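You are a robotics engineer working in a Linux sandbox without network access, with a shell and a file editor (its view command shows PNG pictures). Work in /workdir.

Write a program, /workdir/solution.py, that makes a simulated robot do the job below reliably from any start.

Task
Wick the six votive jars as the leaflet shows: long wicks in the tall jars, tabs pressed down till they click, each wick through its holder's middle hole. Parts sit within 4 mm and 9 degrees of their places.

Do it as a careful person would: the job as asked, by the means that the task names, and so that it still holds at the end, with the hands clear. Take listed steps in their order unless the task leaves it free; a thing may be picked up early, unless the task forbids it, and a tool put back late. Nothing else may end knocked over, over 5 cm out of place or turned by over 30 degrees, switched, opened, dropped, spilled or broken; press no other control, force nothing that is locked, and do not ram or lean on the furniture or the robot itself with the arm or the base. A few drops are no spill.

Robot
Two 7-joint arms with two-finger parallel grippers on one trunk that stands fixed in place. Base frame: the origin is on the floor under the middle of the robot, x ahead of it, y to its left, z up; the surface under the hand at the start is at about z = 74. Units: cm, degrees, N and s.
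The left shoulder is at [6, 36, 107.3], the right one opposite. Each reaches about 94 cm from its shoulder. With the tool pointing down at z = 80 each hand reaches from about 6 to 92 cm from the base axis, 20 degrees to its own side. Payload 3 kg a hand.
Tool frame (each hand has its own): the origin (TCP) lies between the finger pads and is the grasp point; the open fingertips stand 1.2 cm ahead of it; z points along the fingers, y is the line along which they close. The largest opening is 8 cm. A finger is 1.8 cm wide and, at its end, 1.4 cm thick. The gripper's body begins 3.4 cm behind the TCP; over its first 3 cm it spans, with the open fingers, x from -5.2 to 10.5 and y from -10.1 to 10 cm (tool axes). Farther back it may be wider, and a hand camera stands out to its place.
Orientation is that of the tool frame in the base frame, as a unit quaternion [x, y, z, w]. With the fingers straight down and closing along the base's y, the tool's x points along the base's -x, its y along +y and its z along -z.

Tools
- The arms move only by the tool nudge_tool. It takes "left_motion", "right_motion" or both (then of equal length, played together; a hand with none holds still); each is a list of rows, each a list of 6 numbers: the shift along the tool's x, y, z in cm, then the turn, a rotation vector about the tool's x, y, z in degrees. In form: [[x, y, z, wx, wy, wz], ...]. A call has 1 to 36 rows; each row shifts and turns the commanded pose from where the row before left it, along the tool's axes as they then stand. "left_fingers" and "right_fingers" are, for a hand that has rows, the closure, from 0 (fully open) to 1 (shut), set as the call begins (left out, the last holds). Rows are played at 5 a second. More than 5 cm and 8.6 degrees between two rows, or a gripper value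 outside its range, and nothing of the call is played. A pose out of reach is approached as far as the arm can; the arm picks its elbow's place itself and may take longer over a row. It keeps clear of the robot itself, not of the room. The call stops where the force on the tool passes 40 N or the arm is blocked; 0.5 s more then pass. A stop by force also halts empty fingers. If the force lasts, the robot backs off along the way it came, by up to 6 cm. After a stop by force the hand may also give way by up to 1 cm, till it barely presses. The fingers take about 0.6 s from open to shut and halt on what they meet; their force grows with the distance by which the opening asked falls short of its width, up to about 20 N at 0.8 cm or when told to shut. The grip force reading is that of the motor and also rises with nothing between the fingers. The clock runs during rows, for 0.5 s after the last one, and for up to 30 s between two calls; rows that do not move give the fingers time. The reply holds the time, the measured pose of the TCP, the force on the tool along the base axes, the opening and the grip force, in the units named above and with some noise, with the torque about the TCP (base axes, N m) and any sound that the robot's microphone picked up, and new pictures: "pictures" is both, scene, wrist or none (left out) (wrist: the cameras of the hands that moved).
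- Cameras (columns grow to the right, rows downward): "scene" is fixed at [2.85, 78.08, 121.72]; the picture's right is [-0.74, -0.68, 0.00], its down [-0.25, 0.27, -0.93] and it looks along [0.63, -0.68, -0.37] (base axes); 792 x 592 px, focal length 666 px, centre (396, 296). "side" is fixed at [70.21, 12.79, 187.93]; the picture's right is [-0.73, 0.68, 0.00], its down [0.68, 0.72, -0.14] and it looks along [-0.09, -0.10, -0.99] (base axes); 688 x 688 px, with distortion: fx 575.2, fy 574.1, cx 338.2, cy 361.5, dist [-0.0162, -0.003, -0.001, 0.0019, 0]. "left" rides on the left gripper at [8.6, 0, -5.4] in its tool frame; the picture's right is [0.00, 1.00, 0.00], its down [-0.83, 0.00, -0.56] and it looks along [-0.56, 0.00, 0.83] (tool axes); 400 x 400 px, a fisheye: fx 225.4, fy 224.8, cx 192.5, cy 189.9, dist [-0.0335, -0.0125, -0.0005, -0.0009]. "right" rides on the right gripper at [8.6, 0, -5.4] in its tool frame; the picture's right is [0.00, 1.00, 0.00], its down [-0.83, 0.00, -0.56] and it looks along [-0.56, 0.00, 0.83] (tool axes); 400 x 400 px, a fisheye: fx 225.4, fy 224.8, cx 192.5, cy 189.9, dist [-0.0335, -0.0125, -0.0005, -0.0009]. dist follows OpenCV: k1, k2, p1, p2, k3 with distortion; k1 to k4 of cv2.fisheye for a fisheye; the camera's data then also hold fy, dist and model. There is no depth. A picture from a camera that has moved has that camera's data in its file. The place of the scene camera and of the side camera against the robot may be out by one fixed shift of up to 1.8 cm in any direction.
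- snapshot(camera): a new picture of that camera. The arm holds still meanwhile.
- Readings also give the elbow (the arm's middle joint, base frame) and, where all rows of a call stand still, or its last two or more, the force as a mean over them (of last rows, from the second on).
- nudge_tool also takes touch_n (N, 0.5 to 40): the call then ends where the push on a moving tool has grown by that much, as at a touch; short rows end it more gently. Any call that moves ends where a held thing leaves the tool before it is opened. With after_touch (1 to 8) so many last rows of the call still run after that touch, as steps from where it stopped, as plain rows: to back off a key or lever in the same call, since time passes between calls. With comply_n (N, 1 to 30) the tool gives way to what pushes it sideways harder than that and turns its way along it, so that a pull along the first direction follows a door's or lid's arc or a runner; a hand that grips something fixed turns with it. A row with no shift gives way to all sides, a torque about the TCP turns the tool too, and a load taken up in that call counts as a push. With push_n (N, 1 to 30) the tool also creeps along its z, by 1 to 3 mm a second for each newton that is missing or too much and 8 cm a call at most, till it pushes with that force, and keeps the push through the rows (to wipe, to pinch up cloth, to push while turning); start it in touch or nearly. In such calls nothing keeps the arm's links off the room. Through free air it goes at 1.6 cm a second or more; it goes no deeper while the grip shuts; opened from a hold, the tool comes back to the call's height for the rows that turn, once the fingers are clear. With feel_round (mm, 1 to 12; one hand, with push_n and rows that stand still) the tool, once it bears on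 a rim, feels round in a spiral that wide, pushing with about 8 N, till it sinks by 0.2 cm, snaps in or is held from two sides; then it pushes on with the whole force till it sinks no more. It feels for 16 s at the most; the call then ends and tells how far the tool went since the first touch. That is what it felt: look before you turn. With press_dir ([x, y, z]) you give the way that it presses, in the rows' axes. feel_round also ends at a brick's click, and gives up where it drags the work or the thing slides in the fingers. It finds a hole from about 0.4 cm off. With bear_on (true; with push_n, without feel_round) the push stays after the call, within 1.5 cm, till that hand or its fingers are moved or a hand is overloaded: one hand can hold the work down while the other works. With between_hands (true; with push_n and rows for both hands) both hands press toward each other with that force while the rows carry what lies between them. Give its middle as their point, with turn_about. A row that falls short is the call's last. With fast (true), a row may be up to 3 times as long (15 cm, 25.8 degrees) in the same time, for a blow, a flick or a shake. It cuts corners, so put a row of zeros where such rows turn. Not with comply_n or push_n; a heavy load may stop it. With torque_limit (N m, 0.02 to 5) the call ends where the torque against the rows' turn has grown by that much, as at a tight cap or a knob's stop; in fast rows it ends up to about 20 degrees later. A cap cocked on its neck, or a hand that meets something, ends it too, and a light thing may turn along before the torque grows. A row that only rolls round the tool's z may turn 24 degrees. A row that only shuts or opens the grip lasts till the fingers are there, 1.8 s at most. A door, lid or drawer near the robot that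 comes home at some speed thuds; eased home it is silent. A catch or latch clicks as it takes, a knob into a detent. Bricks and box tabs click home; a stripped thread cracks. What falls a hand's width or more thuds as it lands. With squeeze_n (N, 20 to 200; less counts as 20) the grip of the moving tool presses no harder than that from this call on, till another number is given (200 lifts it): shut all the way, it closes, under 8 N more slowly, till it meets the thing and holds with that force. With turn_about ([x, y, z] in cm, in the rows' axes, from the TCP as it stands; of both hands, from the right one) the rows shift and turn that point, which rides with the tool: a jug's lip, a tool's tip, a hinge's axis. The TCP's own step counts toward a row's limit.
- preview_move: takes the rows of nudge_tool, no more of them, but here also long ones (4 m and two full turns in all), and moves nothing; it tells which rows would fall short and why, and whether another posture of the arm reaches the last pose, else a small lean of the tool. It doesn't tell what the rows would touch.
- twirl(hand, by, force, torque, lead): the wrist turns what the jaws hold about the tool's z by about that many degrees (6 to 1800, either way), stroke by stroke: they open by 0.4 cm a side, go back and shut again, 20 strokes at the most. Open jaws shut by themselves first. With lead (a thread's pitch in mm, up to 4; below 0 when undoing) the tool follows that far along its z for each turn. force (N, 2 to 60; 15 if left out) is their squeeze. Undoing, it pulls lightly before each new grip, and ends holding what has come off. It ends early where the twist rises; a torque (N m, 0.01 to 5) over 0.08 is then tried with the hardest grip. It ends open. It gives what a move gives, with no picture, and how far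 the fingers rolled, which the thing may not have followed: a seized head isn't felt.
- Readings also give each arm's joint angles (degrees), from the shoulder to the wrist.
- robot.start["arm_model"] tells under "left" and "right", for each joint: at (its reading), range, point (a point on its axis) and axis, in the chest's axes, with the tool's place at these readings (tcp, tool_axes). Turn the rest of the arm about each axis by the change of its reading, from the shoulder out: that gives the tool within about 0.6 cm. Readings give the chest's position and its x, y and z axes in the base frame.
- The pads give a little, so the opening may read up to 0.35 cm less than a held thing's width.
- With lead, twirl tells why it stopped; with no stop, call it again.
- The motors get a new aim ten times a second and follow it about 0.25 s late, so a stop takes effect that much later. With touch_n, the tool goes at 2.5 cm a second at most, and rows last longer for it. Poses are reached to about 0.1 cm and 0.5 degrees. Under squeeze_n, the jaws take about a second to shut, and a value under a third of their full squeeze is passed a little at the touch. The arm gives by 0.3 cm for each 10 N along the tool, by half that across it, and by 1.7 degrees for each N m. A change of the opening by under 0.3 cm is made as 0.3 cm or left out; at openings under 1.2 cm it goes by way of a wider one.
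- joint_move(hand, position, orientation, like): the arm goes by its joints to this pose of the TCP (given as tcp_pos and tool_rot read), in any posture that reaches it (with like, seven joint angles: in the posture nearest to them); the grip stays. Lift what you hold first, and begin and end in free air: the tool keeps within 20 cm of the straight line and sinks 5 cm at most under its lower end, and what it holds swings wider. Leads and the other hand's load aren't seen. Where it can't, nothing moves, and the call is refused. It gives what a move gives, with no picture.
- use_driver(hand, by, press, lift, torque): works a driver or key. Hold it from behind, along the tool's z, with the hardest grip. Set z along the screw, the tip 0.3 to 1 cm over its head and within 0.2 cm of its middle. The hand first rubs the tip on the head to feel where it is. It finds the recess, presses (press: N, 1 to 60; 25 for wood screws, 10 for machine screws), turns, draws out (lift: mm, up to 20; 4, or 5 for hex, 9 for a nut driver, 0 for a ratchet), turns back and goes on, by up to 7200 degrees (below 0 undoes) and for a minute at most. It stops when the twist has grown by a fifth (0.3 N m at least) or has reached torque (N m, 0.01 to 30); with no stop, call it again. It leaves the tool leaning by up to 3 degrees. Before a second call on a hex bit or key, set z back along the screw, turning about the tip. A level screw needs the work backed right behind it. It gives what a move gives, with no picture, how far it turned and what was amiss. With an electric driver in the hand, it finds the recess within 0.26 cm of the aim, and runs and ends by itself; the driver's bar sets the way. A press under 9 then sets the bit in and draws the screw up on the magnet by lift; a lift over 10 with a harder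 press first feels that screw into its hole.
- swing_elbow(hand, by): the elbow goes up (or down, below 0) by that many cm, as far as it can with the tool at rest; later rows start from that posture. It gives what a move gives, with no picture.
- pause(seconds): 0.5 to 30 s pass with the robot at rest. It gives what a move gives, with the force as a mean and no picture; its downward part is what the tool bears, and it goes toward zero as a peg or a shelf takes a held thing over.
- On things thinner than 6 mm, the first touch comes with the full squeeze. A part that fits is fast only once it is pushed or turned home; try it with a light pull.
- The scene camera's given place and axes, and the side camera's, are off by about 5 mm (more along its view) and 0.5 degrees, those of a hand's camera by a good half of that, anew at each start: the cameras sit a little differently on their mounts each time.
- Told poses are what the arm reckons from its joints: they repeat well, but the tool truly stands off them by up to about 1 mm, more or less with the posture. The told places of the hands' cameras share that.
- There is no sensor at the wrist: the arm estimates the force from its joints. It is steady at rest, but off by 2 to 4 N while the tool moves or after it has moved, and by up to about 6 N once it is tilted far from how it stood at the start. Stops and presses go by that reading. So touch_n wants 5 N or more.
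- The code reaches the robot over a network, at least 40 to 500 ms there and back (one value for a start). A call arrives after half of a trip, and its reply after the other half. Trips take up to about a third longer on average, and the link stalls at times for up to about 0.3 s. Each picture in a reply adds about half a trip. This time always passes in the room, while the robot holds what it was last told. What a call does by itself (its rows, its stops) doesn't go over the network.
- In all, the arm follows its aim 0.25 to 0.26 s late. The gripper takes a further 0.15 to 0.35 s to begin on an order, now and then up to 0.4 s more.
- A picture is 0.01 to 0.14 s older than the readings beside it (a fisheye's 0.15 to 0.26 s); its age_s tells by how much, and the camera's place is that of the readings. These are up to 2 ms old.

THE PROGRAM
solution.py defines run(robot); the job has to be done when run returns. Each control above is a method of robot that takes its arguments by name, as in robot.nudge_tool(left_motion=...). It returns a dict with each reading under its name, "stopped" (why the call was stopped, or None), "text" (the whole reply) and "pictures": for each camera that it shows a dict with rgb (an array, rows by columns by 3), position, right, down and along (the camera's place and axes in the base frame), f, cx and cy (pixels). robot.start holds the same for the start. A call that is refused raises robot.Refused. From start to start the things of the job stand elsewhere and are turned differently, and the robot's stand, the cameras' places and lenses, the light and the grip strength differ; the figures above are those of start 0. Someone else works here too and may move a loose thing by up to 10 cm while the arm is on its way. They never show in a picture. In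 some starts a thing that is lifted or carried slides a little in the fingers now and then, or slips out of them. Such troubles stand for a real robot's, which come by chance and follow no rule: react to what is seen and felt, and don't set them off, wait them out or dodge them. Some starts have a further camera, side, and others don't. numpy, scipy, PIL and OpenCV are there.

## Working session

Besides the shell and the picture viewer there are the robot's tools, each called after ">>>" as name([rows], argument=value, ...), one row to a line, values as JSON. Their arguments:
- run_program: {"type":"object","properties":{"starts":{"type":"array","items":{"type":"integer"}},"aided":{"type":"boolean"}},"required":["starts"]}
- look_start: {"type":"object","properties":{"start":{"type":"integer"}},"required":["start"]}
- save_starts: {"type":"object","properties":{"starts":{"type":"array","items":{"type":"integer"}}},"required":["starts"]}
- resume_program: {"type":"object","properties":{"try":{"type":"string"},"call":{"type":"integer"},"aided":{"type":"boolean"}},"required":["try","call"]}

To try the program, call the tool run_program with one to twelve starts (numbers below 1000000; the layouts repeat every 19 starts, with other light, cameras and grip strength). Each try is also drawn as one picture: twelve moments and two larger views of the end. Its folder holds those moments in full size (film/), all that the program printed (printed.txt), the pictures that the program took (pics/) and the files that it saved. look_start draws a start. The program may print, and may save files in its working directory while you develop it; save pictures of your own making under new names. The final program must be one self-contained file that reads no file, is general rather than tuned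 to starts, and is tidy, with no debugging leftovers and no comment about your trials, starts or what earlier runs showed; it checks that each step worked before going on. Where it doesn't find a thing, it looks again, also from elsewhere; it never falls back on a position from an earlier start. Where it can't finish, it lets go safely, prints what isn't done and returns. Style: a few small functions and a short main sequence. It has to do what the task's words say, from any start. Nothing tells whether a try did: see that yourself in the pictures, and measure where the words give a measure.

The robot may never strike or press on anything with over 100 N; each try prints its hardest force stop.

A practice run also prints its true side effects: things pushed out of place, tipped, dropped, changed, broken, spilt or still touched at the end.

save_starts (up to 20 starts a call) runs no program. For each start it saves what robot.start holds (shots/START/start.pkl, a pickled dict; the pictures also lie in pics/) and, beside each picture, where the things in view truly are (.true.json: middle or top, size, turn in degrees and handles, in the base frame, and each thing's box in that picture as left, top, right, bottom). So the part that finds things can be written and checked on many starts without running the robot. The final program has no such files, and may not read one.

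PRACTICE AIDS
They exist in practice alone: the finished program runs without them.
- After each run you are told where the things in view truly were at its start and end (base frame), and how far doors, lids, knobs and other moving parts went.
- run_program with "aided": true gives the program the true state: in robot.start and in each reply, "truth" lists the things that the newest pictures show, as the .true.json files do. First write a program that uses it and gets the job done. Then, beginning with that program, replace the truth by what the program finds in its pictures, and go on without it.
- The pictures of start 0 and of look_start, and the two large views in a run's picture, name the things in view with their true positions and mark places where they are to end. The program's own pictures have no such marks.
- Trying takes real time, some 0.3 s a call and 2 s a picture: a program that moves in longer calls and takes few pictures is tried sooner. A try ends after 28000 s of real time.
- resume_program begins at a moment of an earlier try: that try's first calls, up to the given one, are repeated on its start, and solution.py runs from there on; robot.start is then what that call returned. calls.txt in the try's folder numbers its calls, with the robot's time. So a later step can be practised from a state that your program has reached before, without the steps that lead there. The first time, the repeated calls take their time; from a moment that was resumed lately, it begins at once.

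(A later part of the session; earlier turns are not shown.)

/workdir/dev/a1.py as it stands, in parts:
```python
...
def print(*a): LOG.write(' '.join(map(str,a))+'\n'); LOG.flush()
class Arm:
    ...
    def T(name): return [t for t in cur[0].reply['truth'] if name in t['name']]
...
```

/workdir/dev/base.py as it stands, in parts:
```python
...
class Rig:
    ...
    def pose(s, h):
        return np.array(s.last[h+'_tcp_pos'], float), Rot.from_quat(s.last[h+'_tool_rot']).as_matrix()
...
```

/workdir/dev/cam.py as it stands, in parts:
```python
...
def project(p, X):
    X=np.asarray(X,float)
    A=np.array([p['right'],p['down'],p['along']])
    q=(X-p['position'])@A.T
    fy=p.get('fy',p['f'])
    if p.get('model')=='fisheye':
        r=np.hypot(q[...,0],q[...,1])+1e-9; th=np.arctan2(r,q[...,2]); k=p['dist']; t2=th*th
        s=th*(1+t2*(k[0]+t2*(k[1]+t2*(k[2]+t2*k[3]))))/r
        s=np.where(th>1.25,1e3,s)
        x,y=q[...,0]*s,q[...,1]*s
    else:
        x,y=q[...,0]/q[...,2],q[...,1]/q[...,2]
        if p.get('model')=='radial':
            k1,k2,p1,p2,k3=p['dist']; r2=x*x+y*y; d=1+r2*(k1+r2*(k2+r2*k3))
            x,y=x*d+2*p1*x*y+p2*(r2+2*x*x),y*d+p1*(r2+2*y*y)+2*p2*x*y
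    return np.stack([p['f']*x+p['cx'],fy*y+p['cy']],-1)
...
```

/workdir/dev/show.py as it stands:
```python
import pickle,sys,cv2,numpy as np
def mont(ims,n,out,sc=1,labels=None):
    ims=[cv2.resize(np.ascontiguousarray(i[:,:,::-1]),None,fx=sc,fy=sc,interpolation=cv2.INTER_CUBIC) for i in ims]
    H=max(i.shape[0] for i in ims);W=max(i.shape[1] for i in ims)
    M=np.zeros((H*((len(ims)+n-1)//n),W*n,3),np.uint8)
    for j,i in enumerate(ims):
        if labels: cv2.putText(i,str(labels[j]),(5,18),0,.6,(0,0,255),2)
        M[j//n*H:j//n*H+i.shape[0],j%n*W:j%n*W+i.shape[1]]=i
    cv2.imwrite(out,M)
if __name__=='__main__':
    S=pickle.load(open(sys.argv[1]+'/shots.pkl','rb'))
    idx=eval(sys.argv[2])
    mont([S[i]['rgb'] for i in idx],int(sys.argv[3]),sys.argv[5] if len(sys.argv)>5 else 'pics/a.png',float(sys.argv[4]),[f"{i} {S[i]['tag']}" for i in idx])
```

View /workdir/pics/a.jpg

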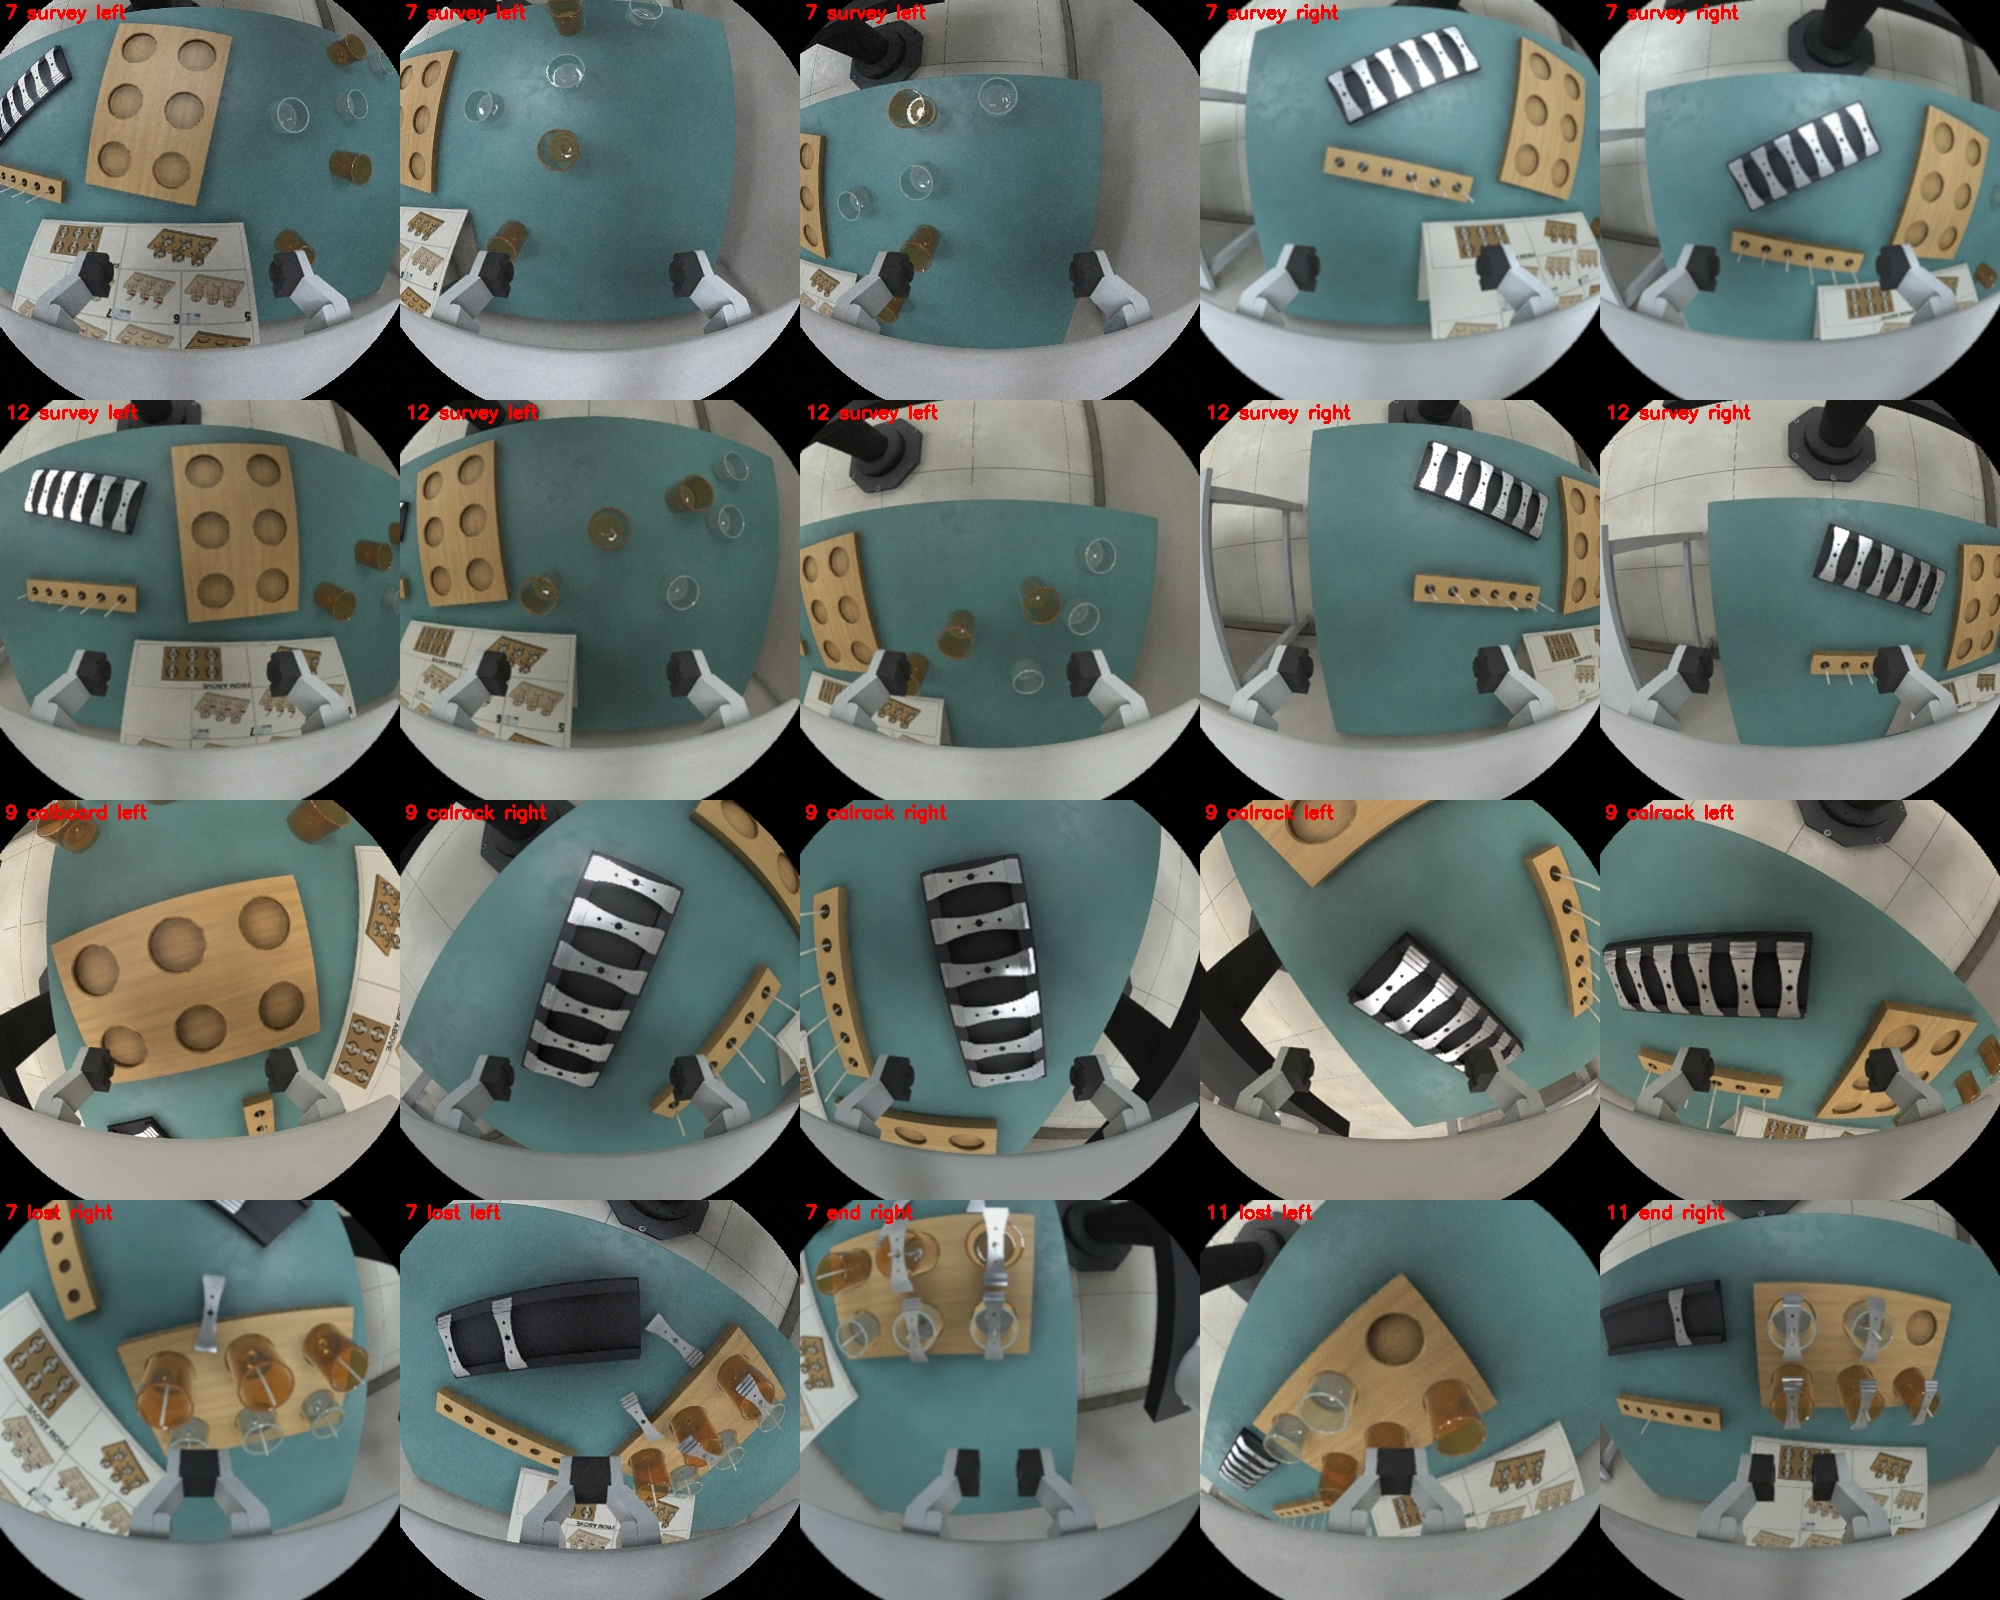

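```bash
cd /workdir; cat > dev/p1.py <<'E'
"""Wick six votive jars: jars into the board, wicks into the jars, holders over the wicks.

Units are cm and degrees in the base frame. A tool pose is [x, y, z, yaw, tilt]: the fingers close along a
level line, and a positive tilt points them toward the yaw's heading, which lowers the hand camera.
"""
from dataclasses import dataclass, replace
from itertools import product

import cv2
import numpy as np
from scipy.optimize import least_squares
from scipy.spatial.transform import Rotation

TABLE = 74.0
BOARD_TOP, POCKET_FLOOR, POCKET_RADIUS = TABLE + 2.2, TABLE + 1.0, 3.03
STRIP_TOP, STRIP_FLOOR, RACK_TOP = TABLE + 2.0, TABLE + 1.0, TABLE + 2.9
JAR_RADIUS, JAR_FLOOR, HOLDER_RISE = 2.9, 0.7, 0.9
LENGTH = {"tall jar": 7.8, "short jar": 5.4, "long wick": 9.5, "short wick": 7.1}
SLAB = {"board": (30.0, 20.0, BOARD_TOP), "strip": (25.0, 4.4, STRIP_TOP), "rack": (26.4, 9.6, TABLE + 2.0)}
EX, EY, UP = np.eye(3)
RANDOM = np.random.default_rng(0)


class Unfinished(Exception):
    """A step could not be done."""


# ---------------------------------------------------------------- geometry

def wrap(angle, period=360):
    return (angle + period / 2) % period - period / 2


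def heading(vector):
    return np.degrees(np.arctan2(vector[1], vector[0]))


def level(yaw):
    return np.array([np.cos(np.radians(yaw)), np.sin(np.radians(yaw)), 0.0])


def turned(yaw, pitch=0.0):
    """Axes turned to a heading, with their x raised by the pitch."""
    return Rotation.from_euler("ZY", [yaw, -pitch], degrees=True).as_matrix()


def tool_axes(yaw, tilt):
    return turned(yaw, tilt) @ np.diag([-1.0, 1.0, -1.0])


def apart(a, b):
    """Level distance between points."""
    return np.linalg.norm(np.asarray(a)[..., :2] - np.asarray(b)[..., :2], axis=-1)


def at_height(point, z):
    return np.array([point[0], point[1], z])


def lattice(xs, ys, zs):
    return np.array(list(product(xs, ys, zs)), float)


def span(low, high, step=1.0):
    return np.linspace(low, high, int(np.ceil(abs(high - low) / step)) + 1)


@dataclass(frozen=True, eq=False)
class Thing:
    """A part's pose. The origin is at its top (rim, tip or plate) and its z points up when it stands upright."""
    kind: str
    pos: np.ndarray
    axes: np.ndarray
    score: float = 0.0

    def point(self, local):
        return self.pos + np.asarray(local, float) @ self.axes.T

    @property
    def yaw(self):
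        return heading(self.axes[:, 0])

    @property
    def lean(self):
        return np.degrees(np.arccos(np.clip(self.axes[2, 2], -1, 1)))


# ---------------------------------------------------------------- pictures

class View:
    """A hand-camera picture in log colour, with the gripper and the dark corners blanked out."""

    def __init__(self, picture, mount, gap):
        self.picture, self.mount = picture, mount
        self.told = np.array([picture["right"], picture["down"], picture["along"]], float)
        colour = np.log(picture["rgb"].astype(np.float32) + 20)
        blank = np.where(self.hidden(gap), np.nan, 0).astype(np.float32)[..., None]
        self.layers = {blur: cv2.GaussianBlur(colour, (0, 0), 0.7 * blur) + blank for blur in (1, 2, 4)}

    @property
    def axes(self):
        return Rotation.from_rotvec(self.mount[3:]).as_matrix() @ self.told

    @property
    def eye(self):
        return self.picture["position"] + self.mount[:3] @ self.told

    def lens(self, rays):
        """Pixels of rays given in the camera's axes."""
        picture = self.picture
        off_axis = np.hypot(rays[..., 0], rays[..., 1]) + 1e-9
        angle = np.arctan2(off_axis, rays[..., 2])
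        k1, k2, k3, k4 = map(float, picture["dist"])
        square = np.minimum(angle, 1.2) ** 2
        scale = angle * (1 + square * (k1 + square * (k2 + square * (k3 + square * k4)))) / off_axis
        return np.stack([rays[..., 0] * scale * float(picture["f"]) + float(picture["cx"]),
                         rays[..., 1] * scale * float(picture["fy"]) + float(picture["cy"])], -1)

    def hidden(self, gap):
        """Pixels that show the gripper or lie outside the lens circle."""
        camera = np.array([[0, 1, 0], [-0.827, 0, -0.562], [-0.562, 0, 0.827]])
        solids = [lattice([2.6], span(-12, 12, 0.2), span(-9, -3.0, 0.2))]
        for side in (1, -1):
            solids.append(lattice((-1.1, 1.2), side * (gap / 2 + np.array([0.0, 1.7])), (-0.9, 1.4)))
            solids.append(np.vstack([lattice((-1.2, 1.3), side * (gap / 2 + np.array([0.6, 1.9])), [-0.6]),
                                     lattice((-1.3, 1.5), side * (gap / 2 + np.array([1.0, 3.2])), (-2.0, -3.4))]))
        mask = np.ones(self.picture["rgb"].shape[:2], np.uint8)
        cv2.circle(mask, (round(self.picture["cx"]), round(self.picture["cy"])), int(0.96 * self.picture["f"]), 0, -1)
        for index, solid in enumerate(solids):
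            pixels = self.lens((solid - [8.6, 0, -5.4]) @ camera.T).round().astype(np.int32)
            if index:
                cv2.fillConvexPoly(mask, cv2.convexHull(pixels), 1)
            else:
                for pixel in pixels:
                    cv2.circle(mask, tuple(map(int, pixel)), 4, 1, -1)
        return mask > 0

    def pixels(self, points):
        return self.lens((points - self.eye).astype(np.float32) @ self.axes.T.astype(np.float32))

    def read(self, pixels, blur=1):
        grid = pixels.reshape(len(pixels), -1, 2).astype(np.float32)
        colours = cv2.remap(self.layers[blur], grid, None, cv2.INTER_LINEAR, borderValue=(np.nan,) * 3)
        return colours.reshape(*pixels.shape[:-1], 3)

    def colours(self, points, blur=1):
        return self.read(self.pixels(points), blur)

    def across(self, points, tangents, half_width, blur):
        """Colours on a curve and just to either side of it."""
        middle = self.pixels(points)
        normal = (self.pixels(points + 0.2 * tangents) - middle)[..., ::-1] * np.float32([1, -1])
        reach = half_width * self.picture["f"] / np.linalg.norm(points - self.eye, axis=-1) + 0.7 + 0.9 * blur
        normal *= (reach / (np.linalg.norm(normal, axis=-1) + 1e-6))[..., None]
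        return [self.read(middle + side * normal, blur) for side in (0, 1, -1)]

    def line(self, points, tangents, half_width, blur):
        """From 0 to 1, how clearly a thin line of its own colour runs through each point."""
        middle, left, right = self.across(points, tangents, half_width, blur)
        return soft(np.sqrt(np.maximum(((middle - left) * (middle - right)).sum(-1), 0)))

    def edge(self, points, tangents, blur):
        """From 0 to 1, how clearly the colour steps across each point."""
        _, left, right = self.across(points, tangents, 0.0, blur)
        return soft(np.linalg.norm(left - right, axis=-1) / 2)


def soft(contrast):
    return contrast / (np.abs(contrast) + 0.15)


def warmth(colours):
    """Red over green: below zero on the teal table, near zero on metal and paper, above it on wood and amber."""
    return colours[..., 0] - colours[..., 1]


def yellowness(colours):
    return colours[..., 1] - colours[..., 2]


def seen_mean(samples, doubt=0.1):
    """Mean along the last axis over the samples in sight; it shrinks where few are."""
    seen = np.isfinite(samples)
    return np.where(seen, samples, 0).sum(-1) / ((1 - doubt) * seen.sum(-1) + doubt * samples.shape[-1])


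# ---------------------------------------------------------------- shapes

def ring(radius, count, centre=(0, 0, 0)):
    """Points and tangents of a level circle."""
    angles = np.linspace(0, 2 * np.pi, count, endpoint=False)
    out = np.c_[np.cos(angles), np.sin(angles), np.zeros(count)]
    return np.stack([centre + radius * out, np.cross(UP, out)])


def stroke(start, end, count):
    """Points and tangents of a straight line."""
    start, end = np.array(start, float), np.array(end, float)
    points = start + (np.arange(count)[:, None] + 0.5) / count * (end - start)
    return np.stack([points, np.tile((end - start) / np.linalg.norm(end - start), (count, 1))])


def outline(length, width, step):
    corners = np.array([[1, 1, 0], [-1, 1, 0], [-1, -1, 0], [1, -1, 0]]) * [length / 2, width / 2, 0]
    return np.hstack([stroke(a, b, int(np.ceil(np.linalg.norm(a - b) / step)))
                      for a, b in zip(corners, np.roll(corners, 1, 0))])


def placed(shape, pos, axes):
    """A shape's points and tangents at each of many poses."""
    axes = np.swapaxes(axes, -1, -2).astype(np.float32)
    points, tangents = shape.astype(np.float32)
    return pos[:, None].astype(np.float32) + points @ axes, tangents @ axes


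def holder_side(side):
    """One long edge of a holder: narrow at the waist, stepping down toward both ends."""
    x = np.r_[np.linspace(-2.8, 2.8, 13), -4.2, -3.75, -3.25, 3.25, 3.75, 4.2]
    points = np.c_[x, side * np.minimum(0.73 + 0.036 * x ** 2, 1.2), -0.27 * np.maximum(np.ceil(2 * abs(x) - 6), 0)]
    return np.stack([points, np.c_[np.ones_like(x), side * 0.072 * x * (abs(x) < 3.5), 0 * x]])


POCKETS = lattice((-10, 0, 10), (-5, 5), [0])
STRIP_HOLES = lattice(4.0 * (np.arange(6) - 2.5), [0], [0])
RACK_SLOTS = lattice(4.3 * (np.arange(6) - 2.5), [0], [RACK_TOP - SLAB["rack"][2]])
HOLDER_HOLES = lattice((-1.78, 0, 1.78), [0], [0])
RIM = ring(JAR_RADIUS - 0.13, 32, (0, 0, -0.1))
BOARD_EDGES = np.hstack([outline(30, 20, 2.5)] + [ring(POCKET_RADIUS, 14, centre) for centre in POCKETS])
STRIP_EDGES = np.hstack([outline(25, 4.4, 2.5)] + [ring(0.85, 8, centre) for centre in STRIP_HOLES])
HOLDER_EDGES = np.hstack([holder_side(1), holder_side(-1)]
                         + [stroke((x, -1, -0.8), (x, 1, -0.8), 4) for x in (-4.45, 4.45)])
HOLDER_EYES = np.hstack([ring(radius, 8, centre) for centre, radius in zip(HOLDER_HOLES, (0.17, 0.32, 0.17))])


def match_board(view, kind, pos, axes, blur):
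    return view.edge(*placed(BOARD_EDGES, pos, axes), blur)


def match_strip(view, kind, pos, axes, blur):
    return view.edge(*placed(STRIP_EDGES, pos, axes), blur)


def match_holder(view, kind, pos, axes, blur):
    return view.edge(*placed(np.hstack([HOLDER_EDGES, HOLDER_EYES]), pos, axes), blur)


def match_rack(view, kind, pos, axes, blur):
    across = turned(90)
    return np.hstack([match_holder(view, kind, pos + axes @ slot, axes @ across, blur) for slot in RACK_SLOTS])


def match_jar(view, kind, pos, axes, blur):
    return view.line(*placed(RIM, pos, axes), 0.13, blur)


def match_wick(view, kind, pos, axes, blur):
    """A pale rod that ends at the tip."""
    rod = np.hstack([stroke((0, 0, -0.1), (0, 0, 1.2 - LENGTH[kind]), 16), stroke((0, 0, -0.08), (0, 0, -0.6), 4),
                     stroke((0, 0, 0.08), (0, 0, 0.6), 4)])
    middle, left, right = view.across(*placed(rod, pos, axes), 0.14, blur)
    contrast = np.sqrt(np.maximum(((middle - left) * (middle - right)).sum(-1), 0))
    paler = 2 * middle[..., 2] + middle[..., 0] > left[..., 2] + right[..., 2] + (left[..., 0] + right[..., 0]) / 2
    return soft(contrast * paler) * np.r_[np.full(20, 1.2), np.full(4, -1.2)]


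MATCH = {"board": match_board, "strip": match_strip, "rack": match_rack, "holder": match_holder,
         "jar": match_jar, "wick": match_wick}


def family(kind):
    return kind.split()[-1]


def scores(views, kind, pos, axes, blur=1):
    """How well a kind of thing, at each of many poses, matches the views."""
    match = MATCH[family(kind)]
    return np.concatenate([
        seen_mean(np.hstack([match(view, kind, pos[i:i + 4000], axes[i:i + 4000], blur) for view in views]))
        for i in range(0, len(pos), 4000)])


def fit(views, thing, shift, turn=(0, 0, 0), frame=np.eye(3), pivot=(0, 0, 0), blurs=(2, 2, 2, 1, 1, 1, 1, 1, 1)):
    """The best matching pose near the given one, by a shrinking random search along and about the frame's axes."""
    spread = np.r_[shift, np.radians(turn)]
    free = spread > 0
    mean, cover = np.zeros(free.sum()), np.eye(free.sum())
    for blur in blurs:
        draws = np.vstack([mean, RANDOM.multivariate_normal(mean, cover, 60 * free.sum())])
        steps = np.zeros((len(draws), 6))
        steps[:, free] = draws * spread[free]
        axes = Rotation.from_rotvec(steps[:, 3:] @ frame.T).as_matrix() @ thing.axes
        pos = thing.point(pivot) + steps[:, :3] @ frame.T - axes @ np.asarray(pivot, float)
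        found = scores(views, thing.kind, pos, axes, blur)
        best = np.argsort(0.002 * (draws ** 2).sum(1) - found)[:5 * free.sum() + 3]
        mean = np.average(draws[best], axis=0, weights=1 / np.arange(1, len(best) + 1))
        cover = 0.9 * (draws[best] - mean).T @ (draws[best] - mean) / len(best) + 0.1 * cover
    return Thing(thing.kind, pos[best[0]], axes[best[0]], found[best[0]])


# ---------------------------------------------------------------- finding things on the table

CELL = 0.5
FIELD = np.stack(np.meshgrid(np.arange(20, 110, CELL), np.arange(-62, 102, CELL), [0.0], indexing="ij"), -1)[:, :, 0]


def plan_view(views, z):
    """The table from straight above, as far as things lie at height z."""
    total, weights = 0, 1e-12
    for view in views:
        colours = view.colours(FIELD + z * UP)
        weight = np.isfinite(colours[..., :1]) * np.linalg.norm(FIELD + z * UP - view.eye, axis=-1)[..., None] ** -6.0
        total, weights = total + np.nan_to_num(colours) * weight * 1e9, weights + weight * 1e9
    return np.where(weights > 1e-11, total / weights, np.nan)


def materials(views, z):
    """Masks of what the plan view shows."""
    colours = plan_view(views, z)
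    table = (warmth(colours) < -0.17) & (yellowness(colours) < 0.25)
    light = colours[..., 1] - np.median(colours[table][:, 1])
    wood = (warmth(colours) + yellowness(colours) > 0.35) & (light > -0.45)
    grey = np.isfinite(light) & ~table & ~wood
    return {"table": table, "wood": wood, "grey": grey, "dark": grey & (light < -0.45), "pale": grey & (light > -0.2)}


def best_rectangle(inside, around, size, yaws, open_back=False):
    """The rectangle that best covers one mask with the other in a band round it: (score, place, yaw)."""
    reach = int((np.hypot(*size) / 2 + 3) / CELL)
    offsets = np.moveaxis(np.mgrid[-reach:reach + 1, -reach:reach + 1], 0, -1) * CELL
    best = []
    for yaw in yaws:
        local = offsets @ turned(yaw)[:2, :2]
        outside = (np.abs(local) - np.array(size) / 2).max(-1)
        core, band = outside < 0, (outside > 0.5) & (outside < 2.5) & ~(open_back & (local[..., 0] > 0))
        score = sum(cv2.filter2D(mask.astype(np.float32), -1, part / part.sum(), borderType=cv2.BORDER_CONSTANT)
                    for mask, part in ((inside, core), (around, band)))
        cell = np.unravel_index(score.argmax(), score.shape)
        best.append((score[cell] / 2, FIELD[cell], yaw))
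    return max(best, key=lambda entry: entry[0])


def covered(thing, margin):
    """The cells of the plan view that a board, strip or rack takes up."""
    local = (FIELD - thing.pos) @ thing.axes
    return (np.abs(local[..., :2]) < np.array(SLAB[thing.kind][:2]) / 2 + margin).all(-1)


def find_slab(views, kind, inside, around):
    *size, top = SLAB[kind]
    score, place, yaw = best_rectangle(inside, around, size, range(0, 180, 4))
    return fit(views, Thing(kind, place + top * UP, turned(yaw)), (0.5, 0.5, 0), (0, 0, 2)) if score > 0.65 else None


def find_leaflet(views):
    """The middle of the leaflet's foot edge; its x points the way it leans."""
    seen = materials(views, TABLE)
    score, place, yaw = best_rectangle(seen["pale"], seen["table"] | seen["wood"], (8, 43), range(-40, 41, 3), True)
    return Thing("leaflet", place - 4 * level(yaw) + TABLE * UP, turned(yaw), score)


def peaks(places, values, distance, floor):
    """Indices of the best values over a floor that keep a distance from better ones."""
    chosen = []
    for index in np.argsort(-values)[:np.count_nonzero(values > floor)]:
        if all(np.linalg.norm(places[index] - places[other]) > distance for other in chosen):
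            chosen.append(index)
    return chosen
E
cat > dev/data.py <<'E'
import pickle,glob,sys,numpy as np,cv2
sys.path.insert(0,'/workdir/dev')
from show import mont
def load(run): return pickle.load(open(run+'/shots.pkl','rb'))
def tr(d,name): return [t for t in d['read']['truth'] if name in t['name']]
def gap(d): return d['read'][d['cam']+'_gripper_width']
RUNS=sorted(glob.glob('/workdir/runs/00[45]_*'))
def draw(view,pts,im=None,col=(255,0,0),sc=1):
    if im is None: im=cv2.resize(view.picture['rgb'],None,fx=sc,fy=sc,interpolation=cv2.INTER_CUBIC)
    for p in view.pixels(np.asarray(pts).reshape(-1,3)):
        if np.all(np.abs(p)<2000): cv2.circle(im,tuple(int(round(x)) for x in (p+.5)*sc-.5),1 if sc>2 else 0,col,-1)
    return im
E
cat > /tmp/t.py <<'E'
import sys; sys.path.insert(0,'/workdir/dev')
from data import *; from p1 import *; import time
ims=[]
for run in RUNS:
    S=load(run); t0=time.time()
    V=[View(d,np.zeros(6),gap(d)) for d in S if d['tag']=='survey']
    m=materials(V,76.1); d=[d for d in S if d['tag']=='survey'][0]
    b=find_slab(V,'board',m['wood'],~m['wood']); rest=~covered(b,1)
    s=find_slab(V,'strip',m['wood']&rest,m['table'])
    r=find_slab(V,'rack',.5*m['grey']+m['dark'],m['table']); lf=find_leaflet(V)
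    tb=tr(d,'board')[0]; hs=tr(d,'holder'); w=sorted(tr(d,'long'),key=lambda t:t['centre'][1])
    print(run[-8:],'board',np.round(b.pos-tb['centre'],2)[:2],round(wrap(b.yaw-tb['yaw'],180),1),round(b.score,2),'rack',np.round(r.pos-np.mean([h['centre'] for h in hs],0),2)[:2],round(wrap(r.yaw+90-hs[0]['yaw'],180),1),round(r.score,2),'strip',np.round((w[1]['centre']-s.pos)@s.axes,2)[:2],round(wrap(s.yaw-w[0]['yaw'],180),1),round(s.score,2),'leaf',lf.pos[:2].round(),round(lf.yaw),round(lf.score,2),round(time.time()-t0,1))
    im=np.nan_to_num(np.exp(plan_view(V,74))-20).clip(0,255).astype(np.uint8)
    for p in lf.point(lattice([0],span(-21,21,.5),[0])): im[int((p[0]-20)/CELL),int((p[1]+62)/CELL)]=(255,0,0)
    ims.append(im[::-1,::-1])
    if len(ims) in (3,7): ims.append((np.stack([m['wood'],m['table']*.5,m['dark']],-1)*255+m['pale'][...,None]*200).astype(np.uint8)[::-1,::-1])
v=V[0]; im=v.picture['rgb'].copy(); im[v.hidden(8)]//=2; ims.append(cv2.resize(im,(180,180)))
mont(ims,4,'pics/a.jpg',1.4)
E
python3 /tmp/t.py
```

```text
4_start1 board [ 0.28 -0.32] 0.3 0.58 rack [ 0.54 -0.09] -0.6 0.55 strip [6.16 0.34] -0.4 0.62 leaf [71. 35.] 5 0.92 2.5
4_start3 board [0.11 0.03] -0.2 0.56 rack [-0.08 -0.2 ] -0.3 0.59 strip [6.   0.04] -0.4 0.65 leaf [90. 26.] -13 0.89 2.5
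4_start4 board [ 0.01 -0.18] 0.3 0.62 rack [ 0.13 -0.33] -0.0 0.66 strip [6.27 0.23] 0.5 0.69 leaf [90. -1.] 20 0.85 2.5
4_start5 board [-0.32 -0.  ] 0.4 0.61 rack [-0.16 -0.09] -0.0 0.68 strip [ 6.2  -0.13] -0.0 0.6 leaf [73.  9.] -1 0.93 2.5
_start10 board [ 0.02 -0.02] -0.4 0.65 rack [-0.02 -0.24] 0.1 0.7 strip [6.13 0.19] 0.4 0.7 leaf [88. 18.] -1 0.83 2.6
_start11 board [-0.35  0.22] -0.8 0.53 rack [-0.53  0.04] -0.8 0.55 strip [ 5.97 -0.36] 0.1 0.61 leaf [81. 21.] -13 0.92 2.4
_start12 board [-0.35 -0.33] 0.5 0.63 rack [-0.48 -0.08] 0.1 0.61 strip [ 6.2  -0.23] -0.6 0.62 leaf [84. 27.] -1 0.9 2.4
5_start2 board [-0.14 -0.01] -0.2 0.6 rack [-12.44  47.16] -8.0 0.18 strip [ 6.11 -0.18] -0.2 0.65 leaf [77. 25.] 5 0.91 2.4
5_start6 board [-0.33 -0.03] 0.3 0.58 rack [-0.06 -0.07] 0.2 0.56 strip [ 6.05 -0.27] 0.1 0.61 leaf [72.  9.] -13 0.91 2.4
5_start7 board [0.02 0.06] -0.3 0.56 rack [-0.32  0.27] -0.5 0.59 strip [ 5.81 -0.17] -0.9 0.58 leaf [80.  7.] -1 0.93 2.5
5_start8 board [-0.27  0.05] 0.4 0.63 rack [ 0.22 -0.25] -0.0 0.6 strip [ 5.91 -0.02] 1.0 0.62 leaf [77. 29.] -10 0.92 2.4
5_start9 board [-0.   -0.52] -0.3 0.62 rack [ 0.12 -0.24] -0.1 0.67 strip [ 6.36 -0.11] -0.1 0.64 leaf [81. 25.] -4 0.86 2.7
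```

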